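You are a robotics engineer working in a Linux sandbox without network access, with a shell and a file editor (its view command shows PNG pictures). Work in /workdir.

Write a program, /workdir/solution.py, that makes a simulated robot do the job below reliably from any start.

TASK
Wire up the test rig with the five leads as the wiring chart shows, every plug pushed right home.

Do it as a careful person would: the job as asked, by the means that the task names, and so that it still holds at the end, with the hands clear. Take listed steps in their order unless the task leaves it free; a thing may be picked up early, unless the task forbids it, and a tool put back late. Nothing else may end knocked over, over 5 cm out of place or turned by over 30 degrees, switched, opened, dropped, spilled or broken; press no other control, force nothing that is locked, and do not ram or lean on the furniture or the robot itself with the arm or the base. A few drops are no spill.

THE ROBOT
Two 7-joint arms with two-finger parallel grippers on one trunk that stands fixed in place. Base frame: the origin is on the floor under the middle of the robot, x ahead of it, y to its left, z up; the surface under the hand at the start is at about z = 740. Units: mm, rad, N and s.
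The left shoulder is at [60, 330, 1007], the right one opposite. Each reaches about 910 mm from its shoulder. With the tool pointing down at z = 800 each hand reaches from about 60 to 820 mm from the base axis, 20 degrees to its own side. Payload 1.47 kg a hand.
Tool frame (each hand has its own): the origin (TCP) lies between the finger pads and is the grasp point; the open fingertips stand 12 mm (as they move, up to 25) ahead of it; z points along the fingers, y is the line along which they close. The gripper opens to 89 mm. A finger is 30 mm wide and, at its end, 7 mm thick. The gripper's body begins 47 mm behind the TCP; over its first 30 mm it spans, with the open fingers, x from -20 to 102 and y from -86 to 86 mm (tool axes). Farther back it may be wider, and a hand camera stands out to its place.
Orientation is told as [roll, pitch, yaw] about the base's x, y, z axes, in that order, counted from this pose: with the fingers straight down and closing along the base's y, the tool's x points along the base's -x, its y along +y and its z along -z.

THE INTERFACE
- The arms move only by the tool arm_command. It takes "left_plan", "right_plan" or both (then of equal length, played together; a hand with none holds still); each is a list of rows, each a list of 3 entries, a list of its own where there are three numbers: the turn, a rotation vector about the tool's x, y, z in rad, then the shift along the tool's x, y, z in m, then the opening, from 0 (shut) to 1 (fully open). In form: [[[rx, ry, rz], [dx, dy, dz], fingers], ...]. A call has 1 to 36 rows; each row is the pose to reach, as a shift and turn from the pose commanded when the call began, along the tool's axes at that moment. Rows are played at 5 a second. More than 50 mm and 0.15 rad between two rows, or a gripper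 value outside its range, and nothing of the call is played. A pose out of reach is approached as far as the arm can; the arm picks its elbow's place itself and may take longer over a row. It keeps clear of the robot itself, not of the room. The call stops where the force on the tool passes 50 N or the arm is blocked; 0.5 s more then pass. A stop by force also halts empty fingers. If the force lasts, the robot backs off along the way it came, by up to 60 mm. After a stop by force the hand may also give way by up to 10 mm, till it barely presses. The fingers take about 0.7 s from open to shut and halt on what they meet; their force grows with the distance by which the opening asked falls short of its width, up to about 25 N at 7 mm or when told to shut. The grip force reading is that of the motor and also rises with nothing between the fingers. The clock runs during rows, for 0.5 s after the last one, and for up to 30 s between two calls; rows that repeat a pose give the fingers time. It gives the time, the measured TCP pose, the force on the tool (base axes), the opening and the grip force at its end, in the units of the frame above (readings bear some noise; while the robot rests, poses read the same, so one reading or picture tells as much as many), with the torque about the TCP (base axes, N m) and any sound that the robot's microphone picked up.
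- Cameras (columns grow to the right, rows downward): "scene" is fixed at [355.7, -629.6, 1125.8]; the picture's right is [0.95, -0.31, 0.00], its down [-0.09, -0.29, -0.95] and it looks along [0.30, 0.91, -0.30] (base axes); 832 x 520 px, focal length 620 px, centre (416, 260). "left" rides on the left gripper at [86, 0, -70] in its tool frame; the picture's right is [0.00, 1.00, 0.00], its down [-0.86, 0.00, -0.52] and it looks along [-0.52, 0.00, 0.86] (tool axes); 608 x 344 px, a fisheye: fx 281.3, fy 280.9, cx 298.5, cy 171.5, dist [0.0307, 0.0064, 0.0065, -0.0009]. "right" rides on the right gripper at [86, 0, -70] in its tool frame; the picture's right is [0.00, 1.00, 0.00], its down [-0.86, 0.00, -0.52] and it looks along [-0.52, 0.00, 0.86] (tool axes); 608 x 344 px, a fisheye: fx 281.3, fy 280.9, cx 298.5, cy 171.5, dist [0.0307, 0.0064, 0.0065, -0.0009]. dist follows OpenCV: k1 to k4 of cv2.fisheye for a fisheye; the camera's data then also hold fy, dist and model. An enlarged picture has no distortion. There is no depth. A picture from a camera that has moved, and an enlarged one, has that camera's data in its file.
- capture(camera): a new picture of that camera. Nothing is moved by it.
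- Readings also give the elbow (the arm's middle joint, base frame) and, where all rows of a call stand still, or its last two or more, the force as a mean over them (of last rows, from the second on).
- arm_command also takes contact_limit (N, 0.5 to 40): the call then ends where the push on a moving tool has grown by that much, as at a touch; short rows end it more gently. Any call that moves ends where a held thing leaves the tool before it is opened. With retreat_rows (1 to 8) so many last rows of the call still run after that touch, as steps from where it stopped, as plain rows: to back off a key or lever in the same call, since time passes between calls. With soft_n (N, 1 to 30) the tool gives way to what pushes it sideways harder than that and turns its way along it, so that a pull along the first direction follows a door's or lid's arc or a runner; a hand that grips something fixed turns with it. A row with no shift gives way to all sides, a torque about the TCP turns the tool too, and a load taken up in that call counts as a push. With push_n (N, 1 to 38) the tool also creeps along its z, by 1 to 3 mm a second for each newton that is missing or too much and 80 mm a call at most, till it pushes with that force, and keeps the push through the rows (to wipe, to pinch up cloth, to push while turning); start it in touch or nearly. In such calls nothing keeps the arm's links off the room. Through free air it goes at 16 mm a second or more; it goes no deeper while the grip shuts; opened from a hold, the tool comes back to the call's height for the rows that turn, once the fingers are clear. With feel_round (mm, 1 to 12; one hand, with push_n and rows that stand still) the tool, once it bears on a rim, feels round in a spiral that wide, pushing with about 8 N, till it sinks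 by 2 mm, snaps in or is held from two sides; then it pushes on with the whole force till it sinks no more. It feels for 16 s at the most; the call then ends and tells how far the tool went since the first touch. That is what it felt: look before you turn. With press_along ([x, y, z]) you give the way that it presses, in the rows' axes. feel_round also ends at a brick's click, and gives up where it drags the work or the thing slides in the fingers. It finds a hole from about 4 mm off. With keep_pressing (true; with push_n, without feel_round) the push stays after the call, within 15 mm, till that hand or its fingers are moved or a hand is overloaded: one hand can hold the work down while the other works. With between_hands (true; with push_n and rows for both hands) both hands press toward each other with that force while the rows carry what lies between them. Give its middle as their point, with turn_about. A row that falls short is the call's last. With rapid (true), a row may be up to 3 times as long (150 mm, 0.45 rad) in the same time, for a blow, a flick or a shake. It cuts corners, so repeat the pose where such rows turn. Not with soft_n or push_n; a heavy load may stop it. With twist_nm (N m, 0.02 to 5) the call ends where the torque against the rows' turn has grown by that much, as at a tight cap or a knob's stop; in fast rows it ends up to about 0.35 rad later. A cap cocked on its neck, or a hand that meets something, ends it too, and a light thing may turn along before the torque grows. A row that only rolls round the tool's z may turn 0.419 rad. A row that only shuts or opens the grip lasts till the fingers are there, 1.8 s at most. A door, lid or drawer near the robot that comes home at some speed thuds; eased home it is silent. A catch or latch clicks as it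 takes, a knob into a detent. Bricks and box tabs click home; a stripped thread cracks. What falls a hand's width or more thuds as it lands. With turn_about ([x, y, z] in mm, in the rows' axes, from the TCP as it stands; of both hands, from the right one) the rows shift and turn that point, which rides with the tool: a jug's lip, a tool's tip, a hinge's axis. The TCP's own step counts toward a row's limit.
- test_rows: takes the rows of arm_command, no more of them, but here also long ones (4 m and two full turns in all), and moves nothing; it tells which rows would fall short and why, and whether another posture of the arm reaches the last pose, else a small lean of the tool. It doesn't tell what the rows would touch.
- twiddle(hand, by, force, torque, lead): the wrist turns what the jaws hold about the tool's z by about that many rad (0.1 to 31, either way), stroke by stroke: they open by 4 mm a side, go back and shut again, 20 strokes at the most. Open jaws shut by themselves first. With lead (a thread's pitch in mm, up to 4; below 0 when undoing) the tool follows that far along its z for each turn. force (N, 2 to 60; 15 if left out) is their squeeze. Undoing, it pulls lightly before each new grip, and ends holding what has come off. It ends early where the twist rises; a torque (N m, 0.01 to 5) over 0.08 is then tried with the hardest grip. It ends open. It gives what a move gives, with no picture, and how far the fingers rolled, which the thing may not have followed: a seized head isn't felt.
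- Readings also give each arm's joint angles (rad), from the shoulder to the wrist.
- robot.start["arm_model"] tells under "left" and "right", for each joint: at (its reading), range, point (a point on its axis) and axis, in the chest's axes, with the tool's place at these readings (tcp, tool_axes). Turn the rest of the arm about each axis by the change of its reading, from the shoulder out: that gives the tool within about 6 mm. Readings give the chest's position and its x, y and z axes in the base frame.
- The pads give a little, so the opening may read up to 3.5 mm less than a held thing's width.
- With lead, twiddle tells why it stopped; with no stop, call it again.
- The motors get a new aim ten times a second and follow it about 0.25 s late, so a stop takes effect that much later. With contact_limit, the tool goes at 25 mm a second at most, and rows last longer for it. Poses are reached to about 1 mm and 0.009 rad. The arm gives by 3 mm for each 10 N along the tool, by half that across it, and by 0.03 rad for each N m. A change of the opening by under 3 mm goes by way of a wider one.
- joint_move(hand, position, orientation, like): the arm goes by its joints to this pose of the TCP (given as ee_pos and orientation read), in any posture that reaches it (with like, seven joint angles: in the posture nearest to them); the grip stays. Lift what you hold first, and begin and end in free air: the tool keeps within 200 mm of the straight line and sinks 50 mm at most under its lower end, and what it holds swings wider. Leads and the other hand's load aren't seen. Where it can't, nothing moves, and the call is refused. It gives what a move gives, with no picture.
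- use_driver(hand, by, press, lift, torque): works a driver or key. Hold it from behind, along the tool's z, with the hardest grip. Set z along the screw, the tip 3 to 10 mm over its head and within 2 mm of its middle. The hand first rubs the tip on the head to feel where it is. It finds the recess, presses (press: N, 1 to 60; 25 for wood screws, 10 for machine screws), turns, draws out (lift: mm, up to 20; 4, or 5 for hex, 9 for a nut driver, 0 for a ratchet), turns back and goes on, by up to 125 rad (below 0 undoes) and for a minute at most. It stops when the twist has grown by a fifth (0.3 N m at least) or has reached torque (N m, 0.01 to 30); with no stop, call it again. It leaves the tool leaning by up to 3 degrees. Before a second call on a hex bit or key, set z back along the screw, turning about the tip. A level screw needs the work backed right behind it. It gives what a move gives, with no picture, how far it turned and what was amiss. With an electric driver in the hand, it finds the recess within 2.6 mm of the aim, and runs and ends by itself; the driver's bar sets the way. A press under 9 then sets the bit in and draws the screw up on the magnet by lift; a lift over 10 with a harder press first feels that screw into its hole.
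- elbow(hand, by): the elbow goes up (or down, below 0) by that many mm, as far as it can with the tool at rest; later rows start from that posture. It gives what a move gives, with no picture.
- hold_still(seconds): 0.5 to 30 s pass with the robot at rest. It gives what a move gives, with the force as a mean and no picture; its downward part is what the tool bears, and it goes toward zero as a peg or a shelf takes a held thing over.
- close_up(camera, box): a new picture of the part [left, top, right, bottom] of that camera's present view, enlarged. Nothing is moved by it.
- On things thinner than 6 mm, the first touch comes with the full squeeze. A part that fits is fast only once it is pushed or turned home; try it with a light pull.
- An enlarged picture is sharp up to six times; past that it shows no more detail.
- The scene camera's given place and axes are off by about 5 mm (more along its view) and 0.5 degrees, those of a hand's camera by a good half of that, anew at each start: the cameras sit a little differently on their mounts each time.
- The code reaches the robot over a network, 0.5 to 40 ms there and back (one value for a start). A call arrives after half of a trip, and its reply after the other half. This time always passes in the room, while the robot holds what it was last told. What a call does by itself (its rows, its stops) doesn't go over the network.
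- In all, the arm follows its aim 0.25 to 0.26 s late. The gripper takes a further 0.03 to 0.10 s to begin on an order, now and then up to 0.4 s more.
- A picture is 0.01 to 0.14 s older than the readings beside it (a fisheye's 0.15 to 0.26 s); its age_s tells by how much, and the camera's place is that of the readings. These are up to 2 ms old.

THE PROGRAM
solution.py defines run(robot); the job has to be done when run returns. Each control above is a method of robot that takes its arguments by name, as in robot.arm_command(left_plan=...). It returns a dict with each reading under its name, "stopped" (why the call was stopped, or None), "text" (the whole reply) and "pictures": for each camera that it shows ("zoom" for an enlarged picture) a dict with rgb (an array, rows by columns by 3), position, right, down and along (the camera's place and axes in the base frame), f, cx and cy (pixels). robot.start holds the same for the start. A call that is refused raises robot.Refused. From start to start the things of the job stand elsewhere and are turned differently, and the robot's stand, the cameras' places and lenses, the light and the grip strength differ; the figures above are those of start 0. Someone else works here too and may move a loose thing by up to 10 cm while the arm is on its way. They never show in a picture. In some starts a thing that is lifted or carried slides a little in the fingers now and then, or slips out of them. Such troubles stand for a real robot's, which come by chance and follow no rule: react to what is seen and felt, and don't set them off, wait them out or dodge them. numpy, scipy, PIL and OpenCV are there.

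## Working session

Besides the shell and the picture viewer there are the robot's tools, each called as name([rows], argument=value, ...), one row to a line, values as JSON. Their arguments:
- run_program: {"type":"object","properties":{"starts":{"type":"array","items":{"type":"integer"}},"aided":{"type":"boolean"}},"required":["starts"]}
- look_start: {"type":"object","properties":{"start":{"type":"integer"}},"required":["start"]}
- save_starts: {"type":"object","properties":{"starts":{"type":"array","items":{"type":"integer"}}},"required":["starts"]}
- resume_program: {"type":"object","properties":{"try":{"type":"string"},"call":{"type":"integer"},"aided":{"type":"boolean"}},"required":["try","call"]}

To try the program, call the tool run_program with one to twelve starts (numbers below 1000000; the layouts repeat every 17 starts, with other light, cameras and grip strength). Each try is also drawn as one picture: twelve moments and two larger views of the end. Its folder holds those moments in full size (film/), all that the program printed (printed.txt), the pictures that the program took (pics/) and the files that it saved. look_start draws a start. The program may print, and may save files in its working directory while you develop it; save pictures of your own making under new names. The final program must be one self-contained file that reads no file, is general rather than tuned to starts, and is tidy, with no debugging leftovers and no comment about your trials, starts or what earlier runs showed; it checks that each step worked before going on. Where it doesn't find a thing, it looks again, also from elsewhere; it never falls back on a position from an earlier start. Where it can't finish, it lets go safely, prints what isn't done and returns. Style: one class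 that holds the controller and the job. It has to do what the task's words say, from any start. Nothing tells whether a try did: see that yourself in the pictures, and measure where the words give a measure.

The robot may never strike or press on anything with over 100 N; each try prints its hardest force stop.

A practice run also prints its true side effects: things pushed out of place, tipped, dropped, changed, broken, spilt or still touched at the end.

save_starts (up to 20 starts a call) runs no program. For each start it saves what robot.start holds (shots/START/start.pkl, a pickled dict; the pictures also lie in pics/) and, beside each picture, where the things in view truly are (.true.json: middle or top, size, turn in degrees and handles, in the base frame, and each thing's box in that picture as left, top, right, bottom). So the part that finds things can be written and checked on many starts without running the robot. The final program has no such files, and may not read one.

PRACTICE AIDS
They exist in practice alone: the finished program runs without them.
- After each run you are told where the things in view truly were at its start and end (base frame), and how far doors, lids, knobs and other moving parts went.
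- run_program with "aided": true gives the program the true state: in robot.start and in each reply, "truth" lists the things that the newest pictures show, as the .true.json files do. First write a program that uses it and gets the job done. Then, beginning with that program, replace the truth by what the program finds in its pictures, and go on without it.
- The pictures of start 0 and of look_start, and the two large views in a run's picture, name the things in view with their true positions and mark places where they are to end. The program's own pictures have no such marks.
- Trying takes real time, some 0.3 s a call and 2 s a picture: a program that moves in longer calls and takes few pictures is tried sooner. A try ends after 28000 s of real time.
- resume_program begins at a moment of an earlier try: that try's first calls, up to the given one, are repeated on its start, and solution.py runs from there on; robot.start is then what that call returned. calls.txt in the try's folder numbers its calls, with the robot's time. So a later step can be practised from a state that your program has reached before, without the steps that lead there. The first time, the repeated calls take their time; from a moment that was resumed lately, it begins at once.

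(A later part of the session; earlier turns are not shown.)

```bash
cd /workdir; ls; wc -l src/*.py; cat mk.sh; cat src/a_head.py src/b_arm.py
```

```text
b1.py
b2.py
b3.py
b4.py
b5.py
b6.py
b7.py
b8.py
ba0.py
ba1.py
base.py
cl.py
cl2.py
dev.py
ed.py
iktest.py
lg.py
mk.sh
mo.py
mont.py
off.py
old
pics
runs
sh.sh
shots
solution.py
src
st.py
start0
t1.py
t10.py
t11.py
t12.py
t13.py
t14.py
t15.py
t2.py
t3.py
t4.py
t5.py
t6.py
t7.py
t8.py
t9.py
tmp
  173 src/a_head.py
  225 src/b_arm.py
  161 src/c_rig.py
  116 src/d_plug.py
   31 src/dbg.py
  202 src/e_survey.py
  234 src/f_hand.py
  376 src/g_plan.py
   42 src/t_collect.py
   37 src/t_e1.py
   31 src/t_e2.py
   53 src/t_e3.py
   31 src/t_e4.py
    9 src/t_run.py
 1721 total
#!/bin/bash
cd /workdir; cat src/[a-s]_*.py src/dbg.py src/$1.py > solution.py; python -c "import ast;ast.parse(open('solution.py').read())"
"""Wire up the test rig: five leads, ten plugs, each pushed home as the chart shows."""
import itertools

import cv2
import numpy as np
from scipy.ndimage import gaussian_filter1d
from scipy.optimize import least_squares
from scipy.spatial.distance import cdist
from scipy.spatial.transform import Rotation

# Lengths are mm and angles rad. The rig's frame has its origin on the bench under the 12 V
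# socket, x into the sockets and y to the left.
BENCH_Z = 740.0
SOCKET_HEIGHT = 34.0
SOCKETS = {  # name: (y in the rig's frame, kind)
    "12 V": (0, "power"), "24 V": (-42, "power"),
    "FUSE IN": (-104, "power"), "FUSE OUT": (-146, "power"),
    "POWER": (-208, "power"), "MOTOR": (-250, "motor"), "DATA": (-292, "signal"),
    "MOTOR IN": (-354, "motor"),
    "SPEED": (-416, "signal"), "AUX 1": (-458, "signal"), "AUX 2": (-500, "signal"),
    "RADIO OUT": (-562, "signal"),
}
CHART = [("12 V", "FUSE IN"), ("FUSE OUT", "POWER"), ("MOTOR", "MOTOR IN"),
         ("DATA", "SPEED"), ("AUX 2", "RADIO OUT")]
USED = [name for pair in CHART for name in pair]
RIM = {"power": (19.7, 16.1), "motor": (22.1, 12.5), "signal": (20.1, 12.5)}  # width, height
# Length, width and height of a plug's body and nose. A plug's frame has its origin where the two
# meet, and x along the nose. A stretch of cable is taken in the same way as a plug's body.
BODY = {"power": (26.0, 17.0, 13.0), "motor": (26.0, 20.0, 12.0), "signal": (26.0, 16.0, 12.0),
        "cable": (26.0, 3.5, 4.5)}
NOSE = {"power": (13.0, 11.7, 8.1), "motor": (9.0, 14.0, 4.5), "signal": (9.0, 12.0, 4.5)}
ROUNDING = 1.2
SILHOUETTE = [(-22, 0), (-11, -7), (0, -7), (11, -7), (22, 0), (11, 7), (0, 7), (-11, 7), (-22, 0)]
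CABLE_STEPS = 51  # a cable's length in steps of 5 mm
MAP_X, MAP_Y = (-360, 10), (-720, 100)  # the part of the bench that is mapped
SURVEY_Y = (-60, -275, -490)  # where the bench is looked at
SECOND_Y = (-5, -165, -385, -540)  # where it is looked at again if a plug is missing
MAT_Y = (-610, 25)  # where plugs may be put down
WALL_Y = 92.0  # the wall beside the bench, in the rig's frame

# A lead is a springy U. It is either drawn over the bench by one plug, or hoisted clear and
# landed: the hanging plug touches down first, and stays the farther from the held one the more
# the hand sweeps sideways on its way down. If neither plug can be taken, the lead is lifted by
# its cable and laid out afresh.
SKIM, CARRY, TOUCHDOWN, HOISTED = 30.0, 70.0, 245.0, 330.0  # heights of the held plug
HOIST_TILT = -0.3  # the hand leans forward up there, which keeps the rig within reach
SWEEPS = (-16.0, 0.0, 55.0, 110.0)
LANDING_X = -48.0

HANDS = ("left", "right")
TOOL_DOWN = np.diag([-1.0, 1.0, -1.0])
CAMERA_MOUNT = np.array([86.0, 0.0, -70.0])
SHOULDER = {"left": (60.0, 330.0), "right": (60.0, -330.0)}
REACH = 728.0  # from the shoulder to a plug, seen from above
MAX_OPENING = 89.0
FINGER_REACH = 25.0  # of the nearly shut fingertips beyond the TCP
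GRIP_BACK = 19.5  # from the front of a plug's body to the middle of the fingers
GRIP_LEAN = -0.04
TIP_GAP = 2.0  # between the fingertips and the bench
HUB = {"left": (450.0, 230.0, 1030.0), "right": (450.0, -150.0, 1030.0)}
PARK = {"left": (400.0, 300.0, 1080.0), "right": (400.0, -400.0, 1080.0)}
# Postures at the hub. The last joint has a gap in its range just where the hand faces the
# rig, so there are postures on either side of it.
POSTURES = {
    "left": [(1.3, 0.5, -1.5, 2.2, 0.6, 1.2, 2.9), (1.5, 1.1, -1.9, 2.2, 1.0, 1.6, 2.5),
             (0.25, -0.2, 0.0, 2.0, 0.0, 1.3, -2.9)],
    "right": [(0.4, -0.2, 0.0, 2.0, 0.0, 1.3, -2.7), (-1.0, 0.4, 1.5, 2.1, -0.4, 1.2, -2.4),
              (1.6, 0.8, -1.7, 2.1, 0.8, 1.4, 2.8)],
}
UP = np.array([0.0, 0.0, 1.0])


def turned(vector):
    """The rotation matrix of a rotation vector."""
    return cv2.Rodrigues(np.asarray(vector, float))[0]


def turn_of(matrix):
    """The rotation vector of a rotation matrix."""
    return Rotation.from_matrix(matrix).as_rotvec()


def axes_of(yaw, pitch=0.0, roll=0.0):
    """Axes turned by roll, pitch and yaw about x, y and z, in that order."""
    return turned((0, 0, yaw)) @ turned((0, pitch, 0)) @ turned((roll, 0, 0))


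def tool_axes(yaw, pitch=0.0, roll=0.0):
    return axes_of(yaw, pitch, roll) @ TOOL_DOWN


def yaw_of(axes):
    return np.arctan2(axes[1, 0], axes[0, 0])


def wrapped(angle):
    return (angle + np.pi) % (2 * np.pi) - np.pi


def heading(yaw):
    return np.stack([np.cos(yaw), np.sin(yaw)], axis=-1)


def ramp(values, full, none):
    """1 where the values are at `full` or beyond, falling to 0 at `none`."""
    return np.clip((values - none) / (full - none), 0, 1)


def plug_at(kind, at, yaw=0.0, **more):
    """A plug as the planner sees it: the middle of its body and its yaw, in the rig's frame."""
    return dict(kind=kind, at=np.asarray(at, float), yaw=yaw, **more)


def seated(name):
    """The plug that is home in this socket."""
    y, kind = SOCKETS[name]
    return plug_at(kind, (-13, y), socket=name)


def around(plug, spots):
    """Places on the bench that are given along and across a plug."""
    ahead = heading(plug["yaw"])
    return plug["at"] + np.asarray(spots) @ np.array([ahead, ahead[::-1] * (-1, 1)])


def free_course(ends):
    """The course that a lead takes from its left to its right plug when nothing bears on it."""
    spread = np.linalg.norm(ends[0]["at"] - ends[1]["at"])
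    back, bulge = 0.33 * spread - 188, 0.45 * max(104 - spread, 0)
    points = np.vstack([around(ends[0], [(-13, 0), (back, bulge)]), around(ends[1], [(back, -bulge), (-13, 0)])])
    part = np.linspace(0, 1, 40)[:, None]
    return ((1 - part) ** (3, 2, 1, 0) * part ** (0, 1, 2, 3) * (1, 3, 3, 1)) @ points


def evenly(course):
    """A course as points one millimetre apart."""
    lengths = np.r_[0, np.cumsum(np.linalg.norm(np.diff(course, axis=0), axis=1))]
    return np.transpose([np.interp(np.arange(lengths[-1]), lengths, part) for part in course.T])


def on_cable(course, part, turn):
    """The stretch at this part of a cable's length as a plug, turned from the cable's way."""
    course = evenly(course)
    index = int(part * len(course))
    along = course[index + 10] - course[index - 10]
    yaw = wrapped(np.arctan2(along[1], along[0]) + turn)
    return plug_at("cable", course[index] + (GRIP_BACK - BODY["cable"][0] / 2) * heading(yaw), yaw, part=part)


def project(view, points):
    """Pixels of base-frame points in an enlarged (undistorted) picture."""
    local = (np.asarray(points, float) - view["position"]) @ view["axes"].T
    return view["centre"] + view["f"] * local[..., :2] / np.maximum(local[..., 2:], 1e-3)


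def sample(image, pixels):
    """Bilinear samples of an image at a 2-D array of pixels."""
    pixels = np.asarray(pixels, np.float32)
    return cv2.remap(image, pixels[..., 0], pixels[..., 1], cv2.INTER_LINEAR,
                     borderMode=cv2.BORDER_REPLICATE)


def inside(view, pixels, margin=0):
    size = np.array(view["rgb"].shape[1::-1]) - 1
    return ((pixels >= margin) & (pixels <= size - margin)).all(axis=-1)


def remounted(view, error):
    """The view with a shift (mm) and turn (rad) of the camera on its mount applied."""
    return dict(view, position=view["position"] + error[:3] @ view["axes"],
                axes=turned(error[3:]) @ view["axes"])


class Wiring:
    """The controller and the job."""

    def __init__(self, robot):
        self.robot = robot
        self.state = robot.start
        self.model = {hand: self.read_model(robot.start, hand) for hand in HANDS}
        self.aim = {hand: self.pose(hand) for hand in HANDS}
        self.opening = {hand: MAX_OPENING for hand in HANDS}
        self.mount = {hand: np.zeros(6) for hand in HANDS}
        self.rig = {}  # hand: x, y, z and yaw of the rig as that hand's camera sees it
        self.calibrated = False
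        self.wall = 480.0  # a cautious value until the rig is found
        self.grip = None  # the held plug's pose in the tool's frame
        self.pictures = {}  # survey pictures that are up to date
        self.wired = set()  # sockets with a plug in them
        self.checked = set()  # those of them that were seen to be home since the last pop
        self.inspected = False  # whether the last look at all plugs has begun
        self.misses = []  # places where taking a plug failed
        self.tried = []  # moves since the last lead was finished

    # ---------------------------------------------------------------- arm model

    @staticmethod
    def read_model(start, hand):
        model = {key: np.array(value, float) for key, value in start["arm_model"][hand].items()}
        origin, axes = np.array(start["chest position"]), np.array(start["chest axes"])
        return {"at": model["at"], "range": model["range"],
                "point": origin + model["point"] @ axes, "tcp": origin + model["tcp"] @ axes,
                "axis": model["axis"] @ axes / np.linalg.norm(model["axis"], axis=1)[:, None],
                "tool": (model["tool_axes"] @ axes).T}

    def forward(self, hand, joints):
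        """TCP, tool axes, joint points and joint axes at these joint angles."""
        model = self.model[hand]
        turn, shift = np.eye(3), np.zeros(3)
        points, axes = np.zeros((7, 3)), np.zeros((7, 3))
        for i in range(7):
            point, axis = model["point"][i], model["axis"][i]
            points[i], axes[i] = turn @ point + shift, turn @ axis
            step = turned(axis * (joints[i] - model["at"][i]))
            shift = shift + turn @ (point - step @ point)
            turn = turn @ step
        return turn @ model["tcp"] + shift, turn @ model["tool"], points, axes

    def ik_step(self, hand, joints, position, axes):
        """One least-motion step toward a pose, the way the robot's own controller takes it."""
        low, high = self.model[hand]["range"].T
        tcp, tool, points, joint_axes = self.forward(hand, joints)
        jacobian = np.vstack([np.cross(joint_axes, tcp - points).T / 1000, joint_axes.T])
        error = np.r_[(position - tcp) / 1000, turn_of(axes @ tool.T)]
        free, fixed = np.ones(7), np.zeros(7)
        for _ in range(2):
            part = jacobian * free
            step = fixed + part.T @ np.linalg.solve(part @ part.T + 2e-6 * np.eye(6),
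                                                    error - jacobian @ fixed)
            over = (joints + step < low) | (joints + step > high)
            if not over.any():
                break
            fixed = np.where(over, np.clip(joints + step, low, high) - joints, 0)
            free = np.where(over, 0.0, 1.0)
        step *= min(1.0, 0.3 / max(np.abs(step).max(), 1e-9))
        return np.clip(joints + step, low, high)

    def wall_gap(self, hand, joints):
        """The least distance of elbow, wrist and gripper from the wall."""
        tcp, tool, points, _ = self.forward(hand, joints)
        return min(self.wall - points[3, 1] - 135, self.wall - points[4, 1] - 80,
                   self.hand_gap(tcp, tool))

    def hand_gap(self, tcp, tool):
        """The distance of the half-shut gripper and its camera from the wall."""
        outline = np.array([(x, side * y, z) for side in (-1, 1) for x, y, z in
                            ((15, 70, -70), (-15, 70, -70), (35, 52, -120), (-35, 52, -120),
                             (104, 18, -65), (-64, 20, -110), (0, 50, -250))])
        return self.wall - (tcp + outline @ tool.T)[:, 1].max()

    def rehearse(self, hand, joints, poses):
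        """The arm's strain along straight moves through the poses (None if it would fall
        short or come near the wall) and its joint angles at the end. Where the left arm's last
        joint nears its lower end, the robot swings that elbow toward the wall by itself."""
        joints = np.array(joints, float)
        strain, lowest = 0.0, min(-3.0, joints[6] - 0.01) if hand == "left" else -np.inf
        for position, axes in poses:
            start, start_axes, _, _ = self.forward(hand, joints)
            turn = turn_of(axes @ start_axes.T)
            count = int(1 + max(np.linalg.norm(position - start) / 20, np.linalg.norm(turn) / 0.08))
            for part in np.r_[np.arange(1, count + 1) / count, 1, 1]:
                joints = self.ik_step(hand, joints, start + part * (position - start),
                                      turned(part * turn) @ start_axes)
                gap = self.wall_gap(hand, joints)
                elbow = self.forward(hand, joints)[2][3]
                if gap < 4 or elbow[2] < 960 or joints[6] < lowest:
                    return None, joints
                strain = max(strain, 1 - gap / 30, (1090 - elbow[2]) / 100,
                             (abs(joints[6]) - 2.9) / 0.2, (1.0 - joints[3]) / 0.3)
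            tcp, tool, _, _ = self.forward(hand, joints)
            if np.linalg.norm(tcp - position) > 1 or np.linalg.norm(turn_of(axes @ tool.T)) > 0.01:
                return None, joints
        return strain, joints

    def hub_postures(self, hand):
        for seed in POSTURES[hand]:
            joints = np.array(seed)
            for _ in range(25):
                joints = self.ik_step(hand, joints, np.array(HUB[hand]), TOOL_DOWN)
            yield joints

    def best_posture(self, hand, poses):
        """(strain, posture at the hub) from which the poses are best reached, or None."""
        found = [(self.rehearse(hand, joints, poses)[0], joints) for joints in self.hub_postures(hand)]
        return min((item for item in found if item[0] is not None), key=lambda item: item[0],
                   default=None)

    # ---------------------------------------------------------------- motion

    def pose(self, hand):
        roll, pitch, yaw = self.state[hand + "_orientation"]
        return np.array(self.state[hand + "_ee_pos"], float), tool_axes(yaw, pitch, roll)

    def joints(self, hand):
        return np.array(self.state[hand + "_joint angles"], float)

    def force(self, hand):
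        return np.array(self.state[hand + "_force"], float)

    def move(self, hand, position=None, axes=None, opening=None, pace=35.0, rest=1, eased=False, **options):
        """A straight move, `pace` mm a row, then `rest` still rows. True unless it was stopped."""
        start, start_axes = self.aim[hand]
        position = start if position is None else np.asarray(position, float)
        axes = start_axes if axes is None else axes
        if opening is not None:
            self.opening[hand] = min(opening, MAX_OPENING)
        shift, turn = start_axes.T @ (position - start), turn_of(start_axes.T @ axes)
        count = int(max(np.ceil(np.linalg.norm(shift) / pace), np.ceil(np.linalg.norm(turn) / 0.12), 1))
        if eased:
            count = int(1.5 * count) + 3
        if count + rest > 36:
            middle = (start + position) / 2, start_axes @ turned(turn / 2)
            return (self.move(hand, *middle, pace=pace, rest=0, eased=eased, **options)
                    and self.move(hand, position, axes, pace=pace, rest=rest, eased=eased, **options))
        parts = np.r_[np.arange(1, count + 1) / count, np.ones(rest)]
        rows = [[(part * turn).tolist(), (part * shift / 1000).tolist(), self.opening[hand] / MAX_OPENING]
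                for part in (parts ** 2 * (3 - 2 * parts) if eased else parts)]
        self.state = self.robot.arm_command(**{hand + "_plan": rows}, **options)
        if "pop" in self.state["text"].partition("heard")[2]:
            self.checked.clear()
        stopped = bool(self.state["stopped"])
        self.aim[hand] = self.pose(hand) if stopped else (position, axes)
        return not stopped

    def travel(self, hand, position, axes=None, **options):
        """A move through free air that has to arrive."""
        if not self.move(hand, position, axes, **options):
            raise RuntimeError(f"the {hand} arm was stopped: {self.state['stopped']}")
        if np.linalg.norm(self.pose(hand)[0] - self.aim[hand][0]) > 6:
            self.aim[hand] = self.pose(hand)
            print('   short', position, self.pose(hand)[0], self.joints('left'), self.joints('right'), self.state['text'][-200:])  #DBG
            raise RuntimeError(f"the {hand} arm fell short")

    def rise(self, hand, height):
        position = self.aim[hand][0]
        if position[2] < height - 1:
            self.travel(hand, np.r_[position[:2], height], rest=0)

    def take_posture(self, hand, joints):
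        """Change the arm's posture at the hub, far from the wall and the rig."""
        self.rise(hand, 900)
        hub = np.array(HUB[hand])
        if self.rehearse(hand, self.joints(hand), [(hub, self.aim[hand][1])])[0] is not None:
            self.travel(hand, hub)
        self.state = self.robot.joint_move(hand=hand, position=hub.tolist(), orientation=[0.0, 0.0, 0.0],
                                           like=joints.tolist())
        self.aim[hand] = self.pose(hand) if self.state["stopped"] else (hub, TOOL_DOWN)
        if self.state["stopped"]:
            raise RuntimeError(f"the {hand} arm was stopped: {self.state['stopped']}")

    def make_room(self, hand):
        """Lift this hand clear of the bench and park the other one."""
        other = HANDS[hand == "left"]
        if np.linalg.norm(self.aim[other][0] - PARK[other]) > 20:
            self.park(other)
        self.rise(hand, 870)

    def within_easy_reach(self, hand, poses):
        strain = self.rehearse(hand, self.joints(hand), poses)[0]
        return strain is not None and strain < 0.4

    def prepare(self, hand, poses):
        """Bring the arm into a posture from which it can pass through the poses."""
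        self.make_room(hand)
        if self.within_easy_reach(hand, poses):
            return
        strain = self.rehearse(hand, self.joints(hand), poses)[0]
        best = self.best_posture(hand, poses)
        if best is None and strain is None:
            raise RuntimeError(f"the {hand} arm cannot get there")
        if strain is None or (best is not None and best[0] < strain - 0.2):
            self.take_posture(hand, best[1])

    def park(self, hand):
        self.rise(hand, 900)
        goal = [(np.array(PARK[hand]), TOOL_DOWN)]
        if self.rehearse(hand, self.joints(hand), goal)[0] is None:
            self.take_posture(hand, self.best_posture(hand, goal)[1])
        self.travel(hand, *goal[0], rest=0)

    # ---------------------------------------------------------------- cameras

    def look(self, hand, box):
        """An enlarged picture of the hand's camera, taken at rest, with its mount error applied."""
        picture = self.robot.close_up(camera=hand, box=[int(edge) for edge in box])["pictures"]["zoom"]
        tcp, tool = self.pose(hand)
        raw = {"rgb": picture["rgb"].astype(np.float32), "f": picture["f"],
               "centre": np.array([picture["cx"], picture["cy"]]),
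               "position": tcp + tool @ CAMERA_MOUNT,
               "axes": np.array([picture["right"], picture["down"], picture["along"]]),
               "tcp": tcp, "tool": tool, "opening": self.state[hand + "_opening"]}
        return dict(remounted(raw, self.mount[hand]), raw=raw)

    def look_from(self, hand, position, axes, box, opening=None):
        self.prepare(hand, [(position, axes)])
        self.travel(hand, position, axes, opening=opening, rest=6)
        return self.look(hand, box)
```

```bash
cd /workdir; cat src/c_rig.py src/d_plug.py
```

```text
    # ---------------------------------------------------------------- finding the rig

    @staticmethod
    def from_rig(rig, points):
        return np.asarray(points, float) @ axes_of(rig[3]).T + rig[:3]

    @staticmethod
    def to_rig(rig, points):
        return (np.asarray(points, float) - rig[:3]) @ axes_of(rig[3])

    def spot_rig(self, view):
        """The rig's rough pose, from its red, green and purple modules; None if not in view."""
        red, green, blue = np.moveaxis(cv2.GaussianBlur(view["rgb"], (0, 0), 1.0) + 3, -1, 0)
        modules = [((red > 1.7 * green) & (red > 1.7 * blue), -170, -80),
                   ((green > 1.2 * red) & (green > 1.12 * blue), -524, -392),
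                   ((blue > 1.3 * green) & (red > 1.08 * green), -586, -538)]

        def scores(poses):
            total = []
            for mask, low, high in modules:
                across = np.linspace(low + 4, high - 4, 5)
                on = [(x, y, z) for y in across for x, z in ((0, 10), (0, 20), (3, 56), (60, 56))]
                off = ([(-12, y, 0) for y in across] + [(85, y, 56) for y in across]
                       + [(x, y, 56) for x in (10, 30, 50) for y in (low - 8, high + 8)])
                local = np.array(on + off, float)
                cos, sin = np.cos(poses[:, 2:]), np.sin(poses[:, 2:])
                points = np.stack([poses[:, :1] + cos * local[:, 0] - sin * local[:, 1],
                                   poses[:, 1:2] + sin * local[:, 0] + cos * local[:, 1],
                                   BENCH_Z + local[:, 2] + 0 * cos], axis=-1)
                pixels = project(view, points)
                hits = sample(mask.astype(np.float32), pixels) * inside(view, pixels)
                total.append(hits[:, :len(on)].mean(axis=1) - hits[:, len(on):].mean(axis=1))
            return np.mean(total, axis=0)

        best, span = np.array([630.0, 420.0, 0.0]), np.array([200.0, 180.0, 0.3])
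        for counts in ((41, 37, 13), (15, 15, 15)):
            grid = [np.linspace(-1, 1, count) for count in counts]
            poses = best + span * np.array(list(itertools.product(*grid)))
            values = scores(poses)
            best, span = poses[values > values.max() - 0.02].mean(axis=0), np.array([14, 14, 0.06])
        return np.array([best[0], best[1], BENCH_Z, best[2]]) if values.max() > 0.45 else None

    def rim_image(self, view, rig, name, half, step):
        """The rig's face round a socket, seen square on, bright where it has the rim's colour."""
        y, kind = SOCKETS[name]
        across, up = np.meshgrid(np.arange(-half[0], half[0] + step / 2, step),
                                 np.arange(-half[1], half[1] + step / 2, step))
        local = np.stack([0 * up, y + across, SOCKET_HEIGHT + up], axis=-1)
        patch = sample(view["rgb"], project(view, self.from_rig(rig, local)))
        red, green, blue = np.moveaxis(patch, -1, 0)
        return {"power": green - blue / 2, "motor": red - blue, "signal": patch.min(axis=-1)}[kind]

    def find_sockets(self, view, rig, reach, names=SOCKETS):
        """{name: pixel of its middle} of the sockets found within `reach` of their expected places."""
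        step, matches = 0.25, {}
        for name in names:
            y, kind = SOCKETS[name]
            if inside(view, project(view, self.from_rig(rig, (0, y, SOCKET_HEIGHT))), 10):
                width, height = (2 * round(size / step / 2) + 1 for size in RIM[kind])
                ring = np.pad(np.pad(np.zeros((height - 22, width - 22)), 11, constant_values=1), 6)
                half = [reach + step * (size // 2) for size in ring.shape[::-1]]
                matches[name] = cv2.matchTemplate(self.rim_image(view, rig, name, half, step),
                                                  ring.astype(np.float32), cv2.TM_CCOEFF_NORMED)
        if not matches:
            return {}
        near = np.ones((25, 25), np.uint8)
        together = sum(np.maximum(cv2.dilate(match, near), 0) ** 4 for match in matches.values())
        row, column = np.argwhere(together >= together.max() - 1e-6).mean(axis=0)
        found = {}
        for name, match in matches.items():
            rows, columns = np.indices(match.shape)
            match = np.where(np.hypot(rows - row, columns - column) < 30, match, 0)
            if match.max() > 0.72:
                up, across = np.array(np.unravel_index(match.argmax(), match.shape)) * step - reach
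                shifted = np.r_[self.from_rig(rig, (0, across, up)), rig[3]]
                middle = self.rim_middle(view, shifted, name)
                if middle is not None:
                    found[name] = project(view, middle)
        return found

    def rim_middle(self, view, rig, name):
        """A socket's middle, from the four outer edges of its rim; None unless all are there."""
        y, kind = SOCKETS[name]
        size, step = np.array(RIM[kind]), 0.05
        half = np.round(size / 2 + 3)
        corners = [(0, y + a * (size[0] / 2 + 1), SOCKET_HEIGHT + b * (size[1] / 2 + 1))
                   for a in (-1, 1) for b in (-1, 1)]
        if not inside(view, project(view, self.from_rig(rig, corners))).all():
            return None
        image = self.rim_image(view, rig, name, half, step)
        middle = []
        for axis in (0, 1):
            places = np.arange(image.shape[1 - axis]) * step - half[axis]
            band = np.abs(np.arange(image.shape[axis]) * step - half[1 - axis]) < 0.3 * size[1 - axis]
            slope = gaussian_filter1d(np.compress(band, image, axis).mean(axis=axis), 3, order=1)
            edges = []
            for side in (-1, 1):
                rise = np.where(np.abs(places - side * size[axis] / 2) < 1.5, -side * slope, 0)
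                weight = np.maximum(rise - 0.4 * rise.max(), 0)
                if rise.max() <= 0:
                    return None
                edges.append(weight @ places / weight.sum())
            if abs(edges[1] - edges[0] - size[axis]) > 0.1 * size[axis]:
                return None
            middle.append(np.mean(edges))
        return self.from_rig(rig, (0, y + middle[0], SOCKET_HEIGHT + middle[1]))

    def adjust(self, hand, sightings, rough):
        """Fit the camera's mount error and the rig's pose to the sightings; the rms miss in mm."""
        def misses(values):
            parts = [values[:3] / 3, values[3:6] / 0.01, (values[6:] - rough) / (20, 20, 0.5, 0.05)]
            for raw, found in sightings:
                view = remounted(raw, values[:6])
                points = self.from_rig(values[6:], [(0, SOCKETS[name][0], SOCKET_HEIGHT) for name in found])
                scale = np.linalg.norm(points - view["position"], axis=1)[:, None] / view["f"]
                parts.append(((project(view, points) - list(found.values())) * scale / 0.15).ravel())
            return np.concatenate(parts)

        fit = least_squares(misses, np.r_[self.mount[hand], self.rig[hand]], loss="soft_l1", f_scale=2.0,
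                            x_scale=[1, 1, 1, 0.005, 0.005, 0.005, 1, 1, 1, 0.005])
        self.mount[hand], self.rig[hand] = fit.x[:6], fit.x[6:]
        return 0.15 * np.sqrt(np.mean(fit.fun[10:] ** 2))

    def calibrate(self, hand, rough):
        """Look at the sockets from several sides to learn where the rig and the camera truly are."""
        middle = {"left": -250, "right": -510}[hand]
        stances = [(0, 210, 0.0, -0.3), (-70, 150, -0.35, -0.05), (70, 150, 0.35, -0.05),
                   (0, 125, 0.0, -0.5), (130 if hand == "left" else 40, 190, 0.0, -0.2),
                   (-30, 170, 0.2, -0.35), (30, 170, -0.2, -0.15)]
        self.rig[hand], sightings = rough, []
        for aside, distance, yaw, pitch in stances:
            rig = self.rig[hand]
            yaw *= -1 if hand == "left" else 1
            axes = tool_axes(rig[3] + yaw, pitch)
            target = self.from_rig(rig, (0, middle + aside, SOCKET_HEIGHT))
            position = target - axes @ (CAMERA_MOUNT + distance * np.array([-0.48, 0, 0.877]))
            position[2] = max(position[2], BENCH_Z + 120)
            try:
                view = self.look_from(hand, position, axes, (168, 40, 428, 300), MAX_OPENING)
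            except RuntimeError:
                continue
            found = self.find_sockets(view, rig, 10 if sightings else 20)
            if len(found) >= 2:
                sightings.append((view["raw"], found))
                miss = self.adjust(hand, sightings, rough)
                if len(sightings) >= 5 and miss < 0.4:
                    return True
        return len(sightings) >= 3 and miss < 0.5

    def find_rig(self):
        for position, pitch in (((430, 180, 1100), -0.25), ((500, 120, 1120), -0.3), ((380, 240, 1080), -0.2)):
            view = self.look_from("left", np.array(position, float), tool_axes(0, pitch),
                                  (60, 0, 540, 344), MAX_OPENING)
            rough = self.spot_rig(view)
            if rough is not None and self.calibrate("left", rough):
                self.wall = self.from_rig(self.rig["left"], (0, WALL_Y, 0))[1]
                self.calibrated = self.calibrate("right", self.rig["left"])
                if self.calibrated:
                    return
        raise RuntimeError("the test rig was not found")

    # ---------------------------------------------------------------- seeing plugs

    @staticmethod
    def outline(view, kind, origin, axes, usable=None):
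        """Points of a plug's silhouette (in its own frame, one rounding radius inside its
        surface) and their outward directions in the picture."""
        (length, width, height), (nose, nose_width, nose_height) = BODY[kind], NOSE[kind]
        boxes = [(-length, 0, width, height, ROUNDING), (-2, nose, nose_width, nose_height, ROUNDING / 2),
                 (-length - 14, -length, 8.6, 8.6, 0)]
        hulls = []
        for back, front, wide, high, radius in boxes:
            corners = np.array(list(itertools.product(
                (back + radius, front - radius), (radius - wide / 2, wide / 2 - radius),
                (radius - high / 2, high / 2 - radius))))
            pixels = project(view, origin + corners @ axes.T).astype(np.float32)
            order = cv2.convexHull(pixels, returnPoints=False).ravel()
            hulls.append((corners[order], pixels[order], radius))
        scale = view["f"] / np.linalg.norm(origin - view["position"])
        found = []
        for index, (corners, pixels, radius) in enumerate(hulls[:2]):
            for a, b in zip(range(len(corners)), np.roll(range(len(corners)), -1)):
                run = pixels[b] - pixels[a]
                count = int(np.linalg.norm(run) / scale / 0.8)
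                for part in (np.arange(count) + 0.5) / max(count, 1):
                    normal = np.array([run[1], -run[0]]) / np.linalg.norm(run)
                    pixel = pixels[a] + part * run + normal * radius * scale
                    if all(cv2.pointPolygonTest(hull, pixel.tolist(), True) < -(edge + 0.4) * scale
                           for other, (_, hull, edge) in enumerate(hulls) if other != index):
                        found.append([*(corners[a] + part * (corners[b] - corners[a])), *normal, radius])
        found = np.array(found)
        if usable is not None:
            found = found[usable(found[:, :3])]
        return found[:, :3], found[:, 3:5], found[:, 5]

    @staticmethod
    def on_outline(view, outline, origin, axes):
        """The pixels of an outline at one pose or a stack of poses, and pixels per mm there."""
        points, normals, radii = outline
        points = origin[..., None, :] + points @ np.swapaxes(axes, -1, -2)
        scale = view["f"] / ((points - view["position"]) @ view["axes"][2])
        return project(view, points) + normals * (radii * scale)[..., None], scale

    def fit_plug(self, view, kind, origin, axes, freedom, usable=None):
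        """Fit a plug's pose to the edges in a picture. `freedom` holds the expected errors along
        and about the plug's axes. Gives the pose and the share of the outline that was found."""
        def posed(values):
            return origin + axes @ (values[:3] * freedom[:3]), axes @ turned(values[3:] * freedom[3:])

        values = np.zeros(6)
        pixel = np.linalg.norm(origin - view["position"]) / view["f"]  # in mm
        for reach in (2.0, 1.2, 0.8, 0.6):
            outline = self.outline(view, kind, *posed(values), usable)
            normals = outline[1]
            pixels, scale = self.on_outline(view, outline, *posed(values))
            steps = np.linspace(-1, 1, 41) * (reach + 2 * pixel)
            colours = sample(view["rgb"], pixels[:, None] + normals[:, None] * (scale[:, None] * steps)[..., None])
            blur = max(0.12, 0.5 * pixel) / (steps[1] - steps[0])
            slopes = gaussian_filter1d(np.sqrt(colours), blur, axis=1, order=1, mode="nearest")
            strength = np.linalg.norm(slopes, axis=-1) * blur
            peak = (strength * np.exp(-0.7 * (steps / steps[-1]) ** 2)).argmax(axis=1)
            crest = np.where(np.abs(np.arange(41) - peak[:, None]) <= 1.5 * blur + 1, strength, 0) ** 3 + 1e-12
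            edges = pixels + normals * (scale * (crest @ steps) / crest.sum(axis=1))[:, None]
            weight = np.minimum(strength[np.arange(len(peak)), peak] / 0.35, 1)
            noise = 0.1 + 0.4 * pixel

            def misses(values):
                return ((self.on_outline(view, outline, *posed(values))[0] - edges) * normals).sum(axis=1) / scale

            for _ in range(4):
                miss = misses(values)
                slope = np.transpose([misses(values + step) - miss for step in np.eye(6) * 0.01]) / 0.01
                trust = weight / (1 + (miss / (noise * reach / 0.6)) ** 2) ** 2 / noise ** 2 / 4
                values = values - np.linalg.solve((slope.T * trust) @ slope + np.eye(6),
                                                  (slope.T * trust) @ miss + values)
        self.dbg = (edges, pixels, weight, misses(values), noise)
        return *posed(values), np.mean(weight * (np.abs(misses(values)) < 0.15 + 1.6 * pixel))

    def search_plug(self, view, kind, origin, axes, shifts, turns, freedom, usable=None):
        """Fit a plug, beginning with whichever of these shifts and turns about its body's middle
        (in its own frame) puts its outline on the strongest edges."""
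        blurred = cv2.GaussianBlur(np.sqrt(view["rgb"]), (0, 0),
                                   0.5 * view["f"] / np.linalg.norm(origin - view["position"]))
        half = np.array([BODY[kind][0] / 2, 0, 0])
        middles = origin + (np.array(list(itertools.product(*shifts))) - half) @ axes.T
        best = (-1, None, None)
        for turn in itertools.product(*turns):
            trial = axes @ turned(turn)
            outline = self.outline(view, kind, origin + (trial - axes) @ half, trial, usable)
            pixels, scale = self.on_outline(view, outline, middles + trial @ half, trial)
            step = outline[1] * scale[..., None]
            contrast = np.linalg.norm(sample(blurred, pixels + step) - sample(blurred, pixels - step), axis=-1)
            scores = np.sqrt(contrast).mean(axis=1)
            if scores.max() > best[0]:
                best = (scores.max(), middles[scores.argmax()] + trial @ half, trial)
        return self.fit_plug(view, kind, *best[1:], np.array(freedom), usable)

    @staticmethod
    def has_colour(view, kind, origin, axes):
        """Whether the top of a plug at this pose may have its kind's colour. Glare pales them all."""
        top = np.array(list(itertools.product(range(-23, -2, 2), range(-6, 7, 2), [6])))
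        colour = np.median(sample(view["rgb"], project(view, origin + top @ axes.T)[None])[0], axis=0)
        red, green, _ = (colour - colour[2]) / (colour.max() + 1)
        return {"power": green > 0.45 * red and (green > 0.13 or colour.max() > 250),
                "motor": red > 0.2 and green < 0.35, "signal": red < 0.22}[kind]

    def lying_plug(self, view, kind, origin, axes):
        """Fit a plug that lies flat within a few millimetres of this pose."""
        return self.search_plug(view, kind, origin, axes, (range(-4, 5), range(-4, 5), [0]),
                                ([0], [0], np.linspace(-0.24, 0.24, 9)), (3, 3, 0.4, 0.03, 0.03, 0.1))

    def propped_plug(self, view, kind, origin, axes):
        """Fit a plug that may lean on a cable."""
        return self.search_plug(view, kind, origin, axes, (range(-6, 7), range(-5, 6), (1, 4, 7)),
                                ((-0.4, 0, 0.4), (-0.2, 0, 0.2), (-0.2, -0.1, 0, 0.1, 0.2)),
                                (3, 3, 2, 0.3, 0.15, 0.1))
```

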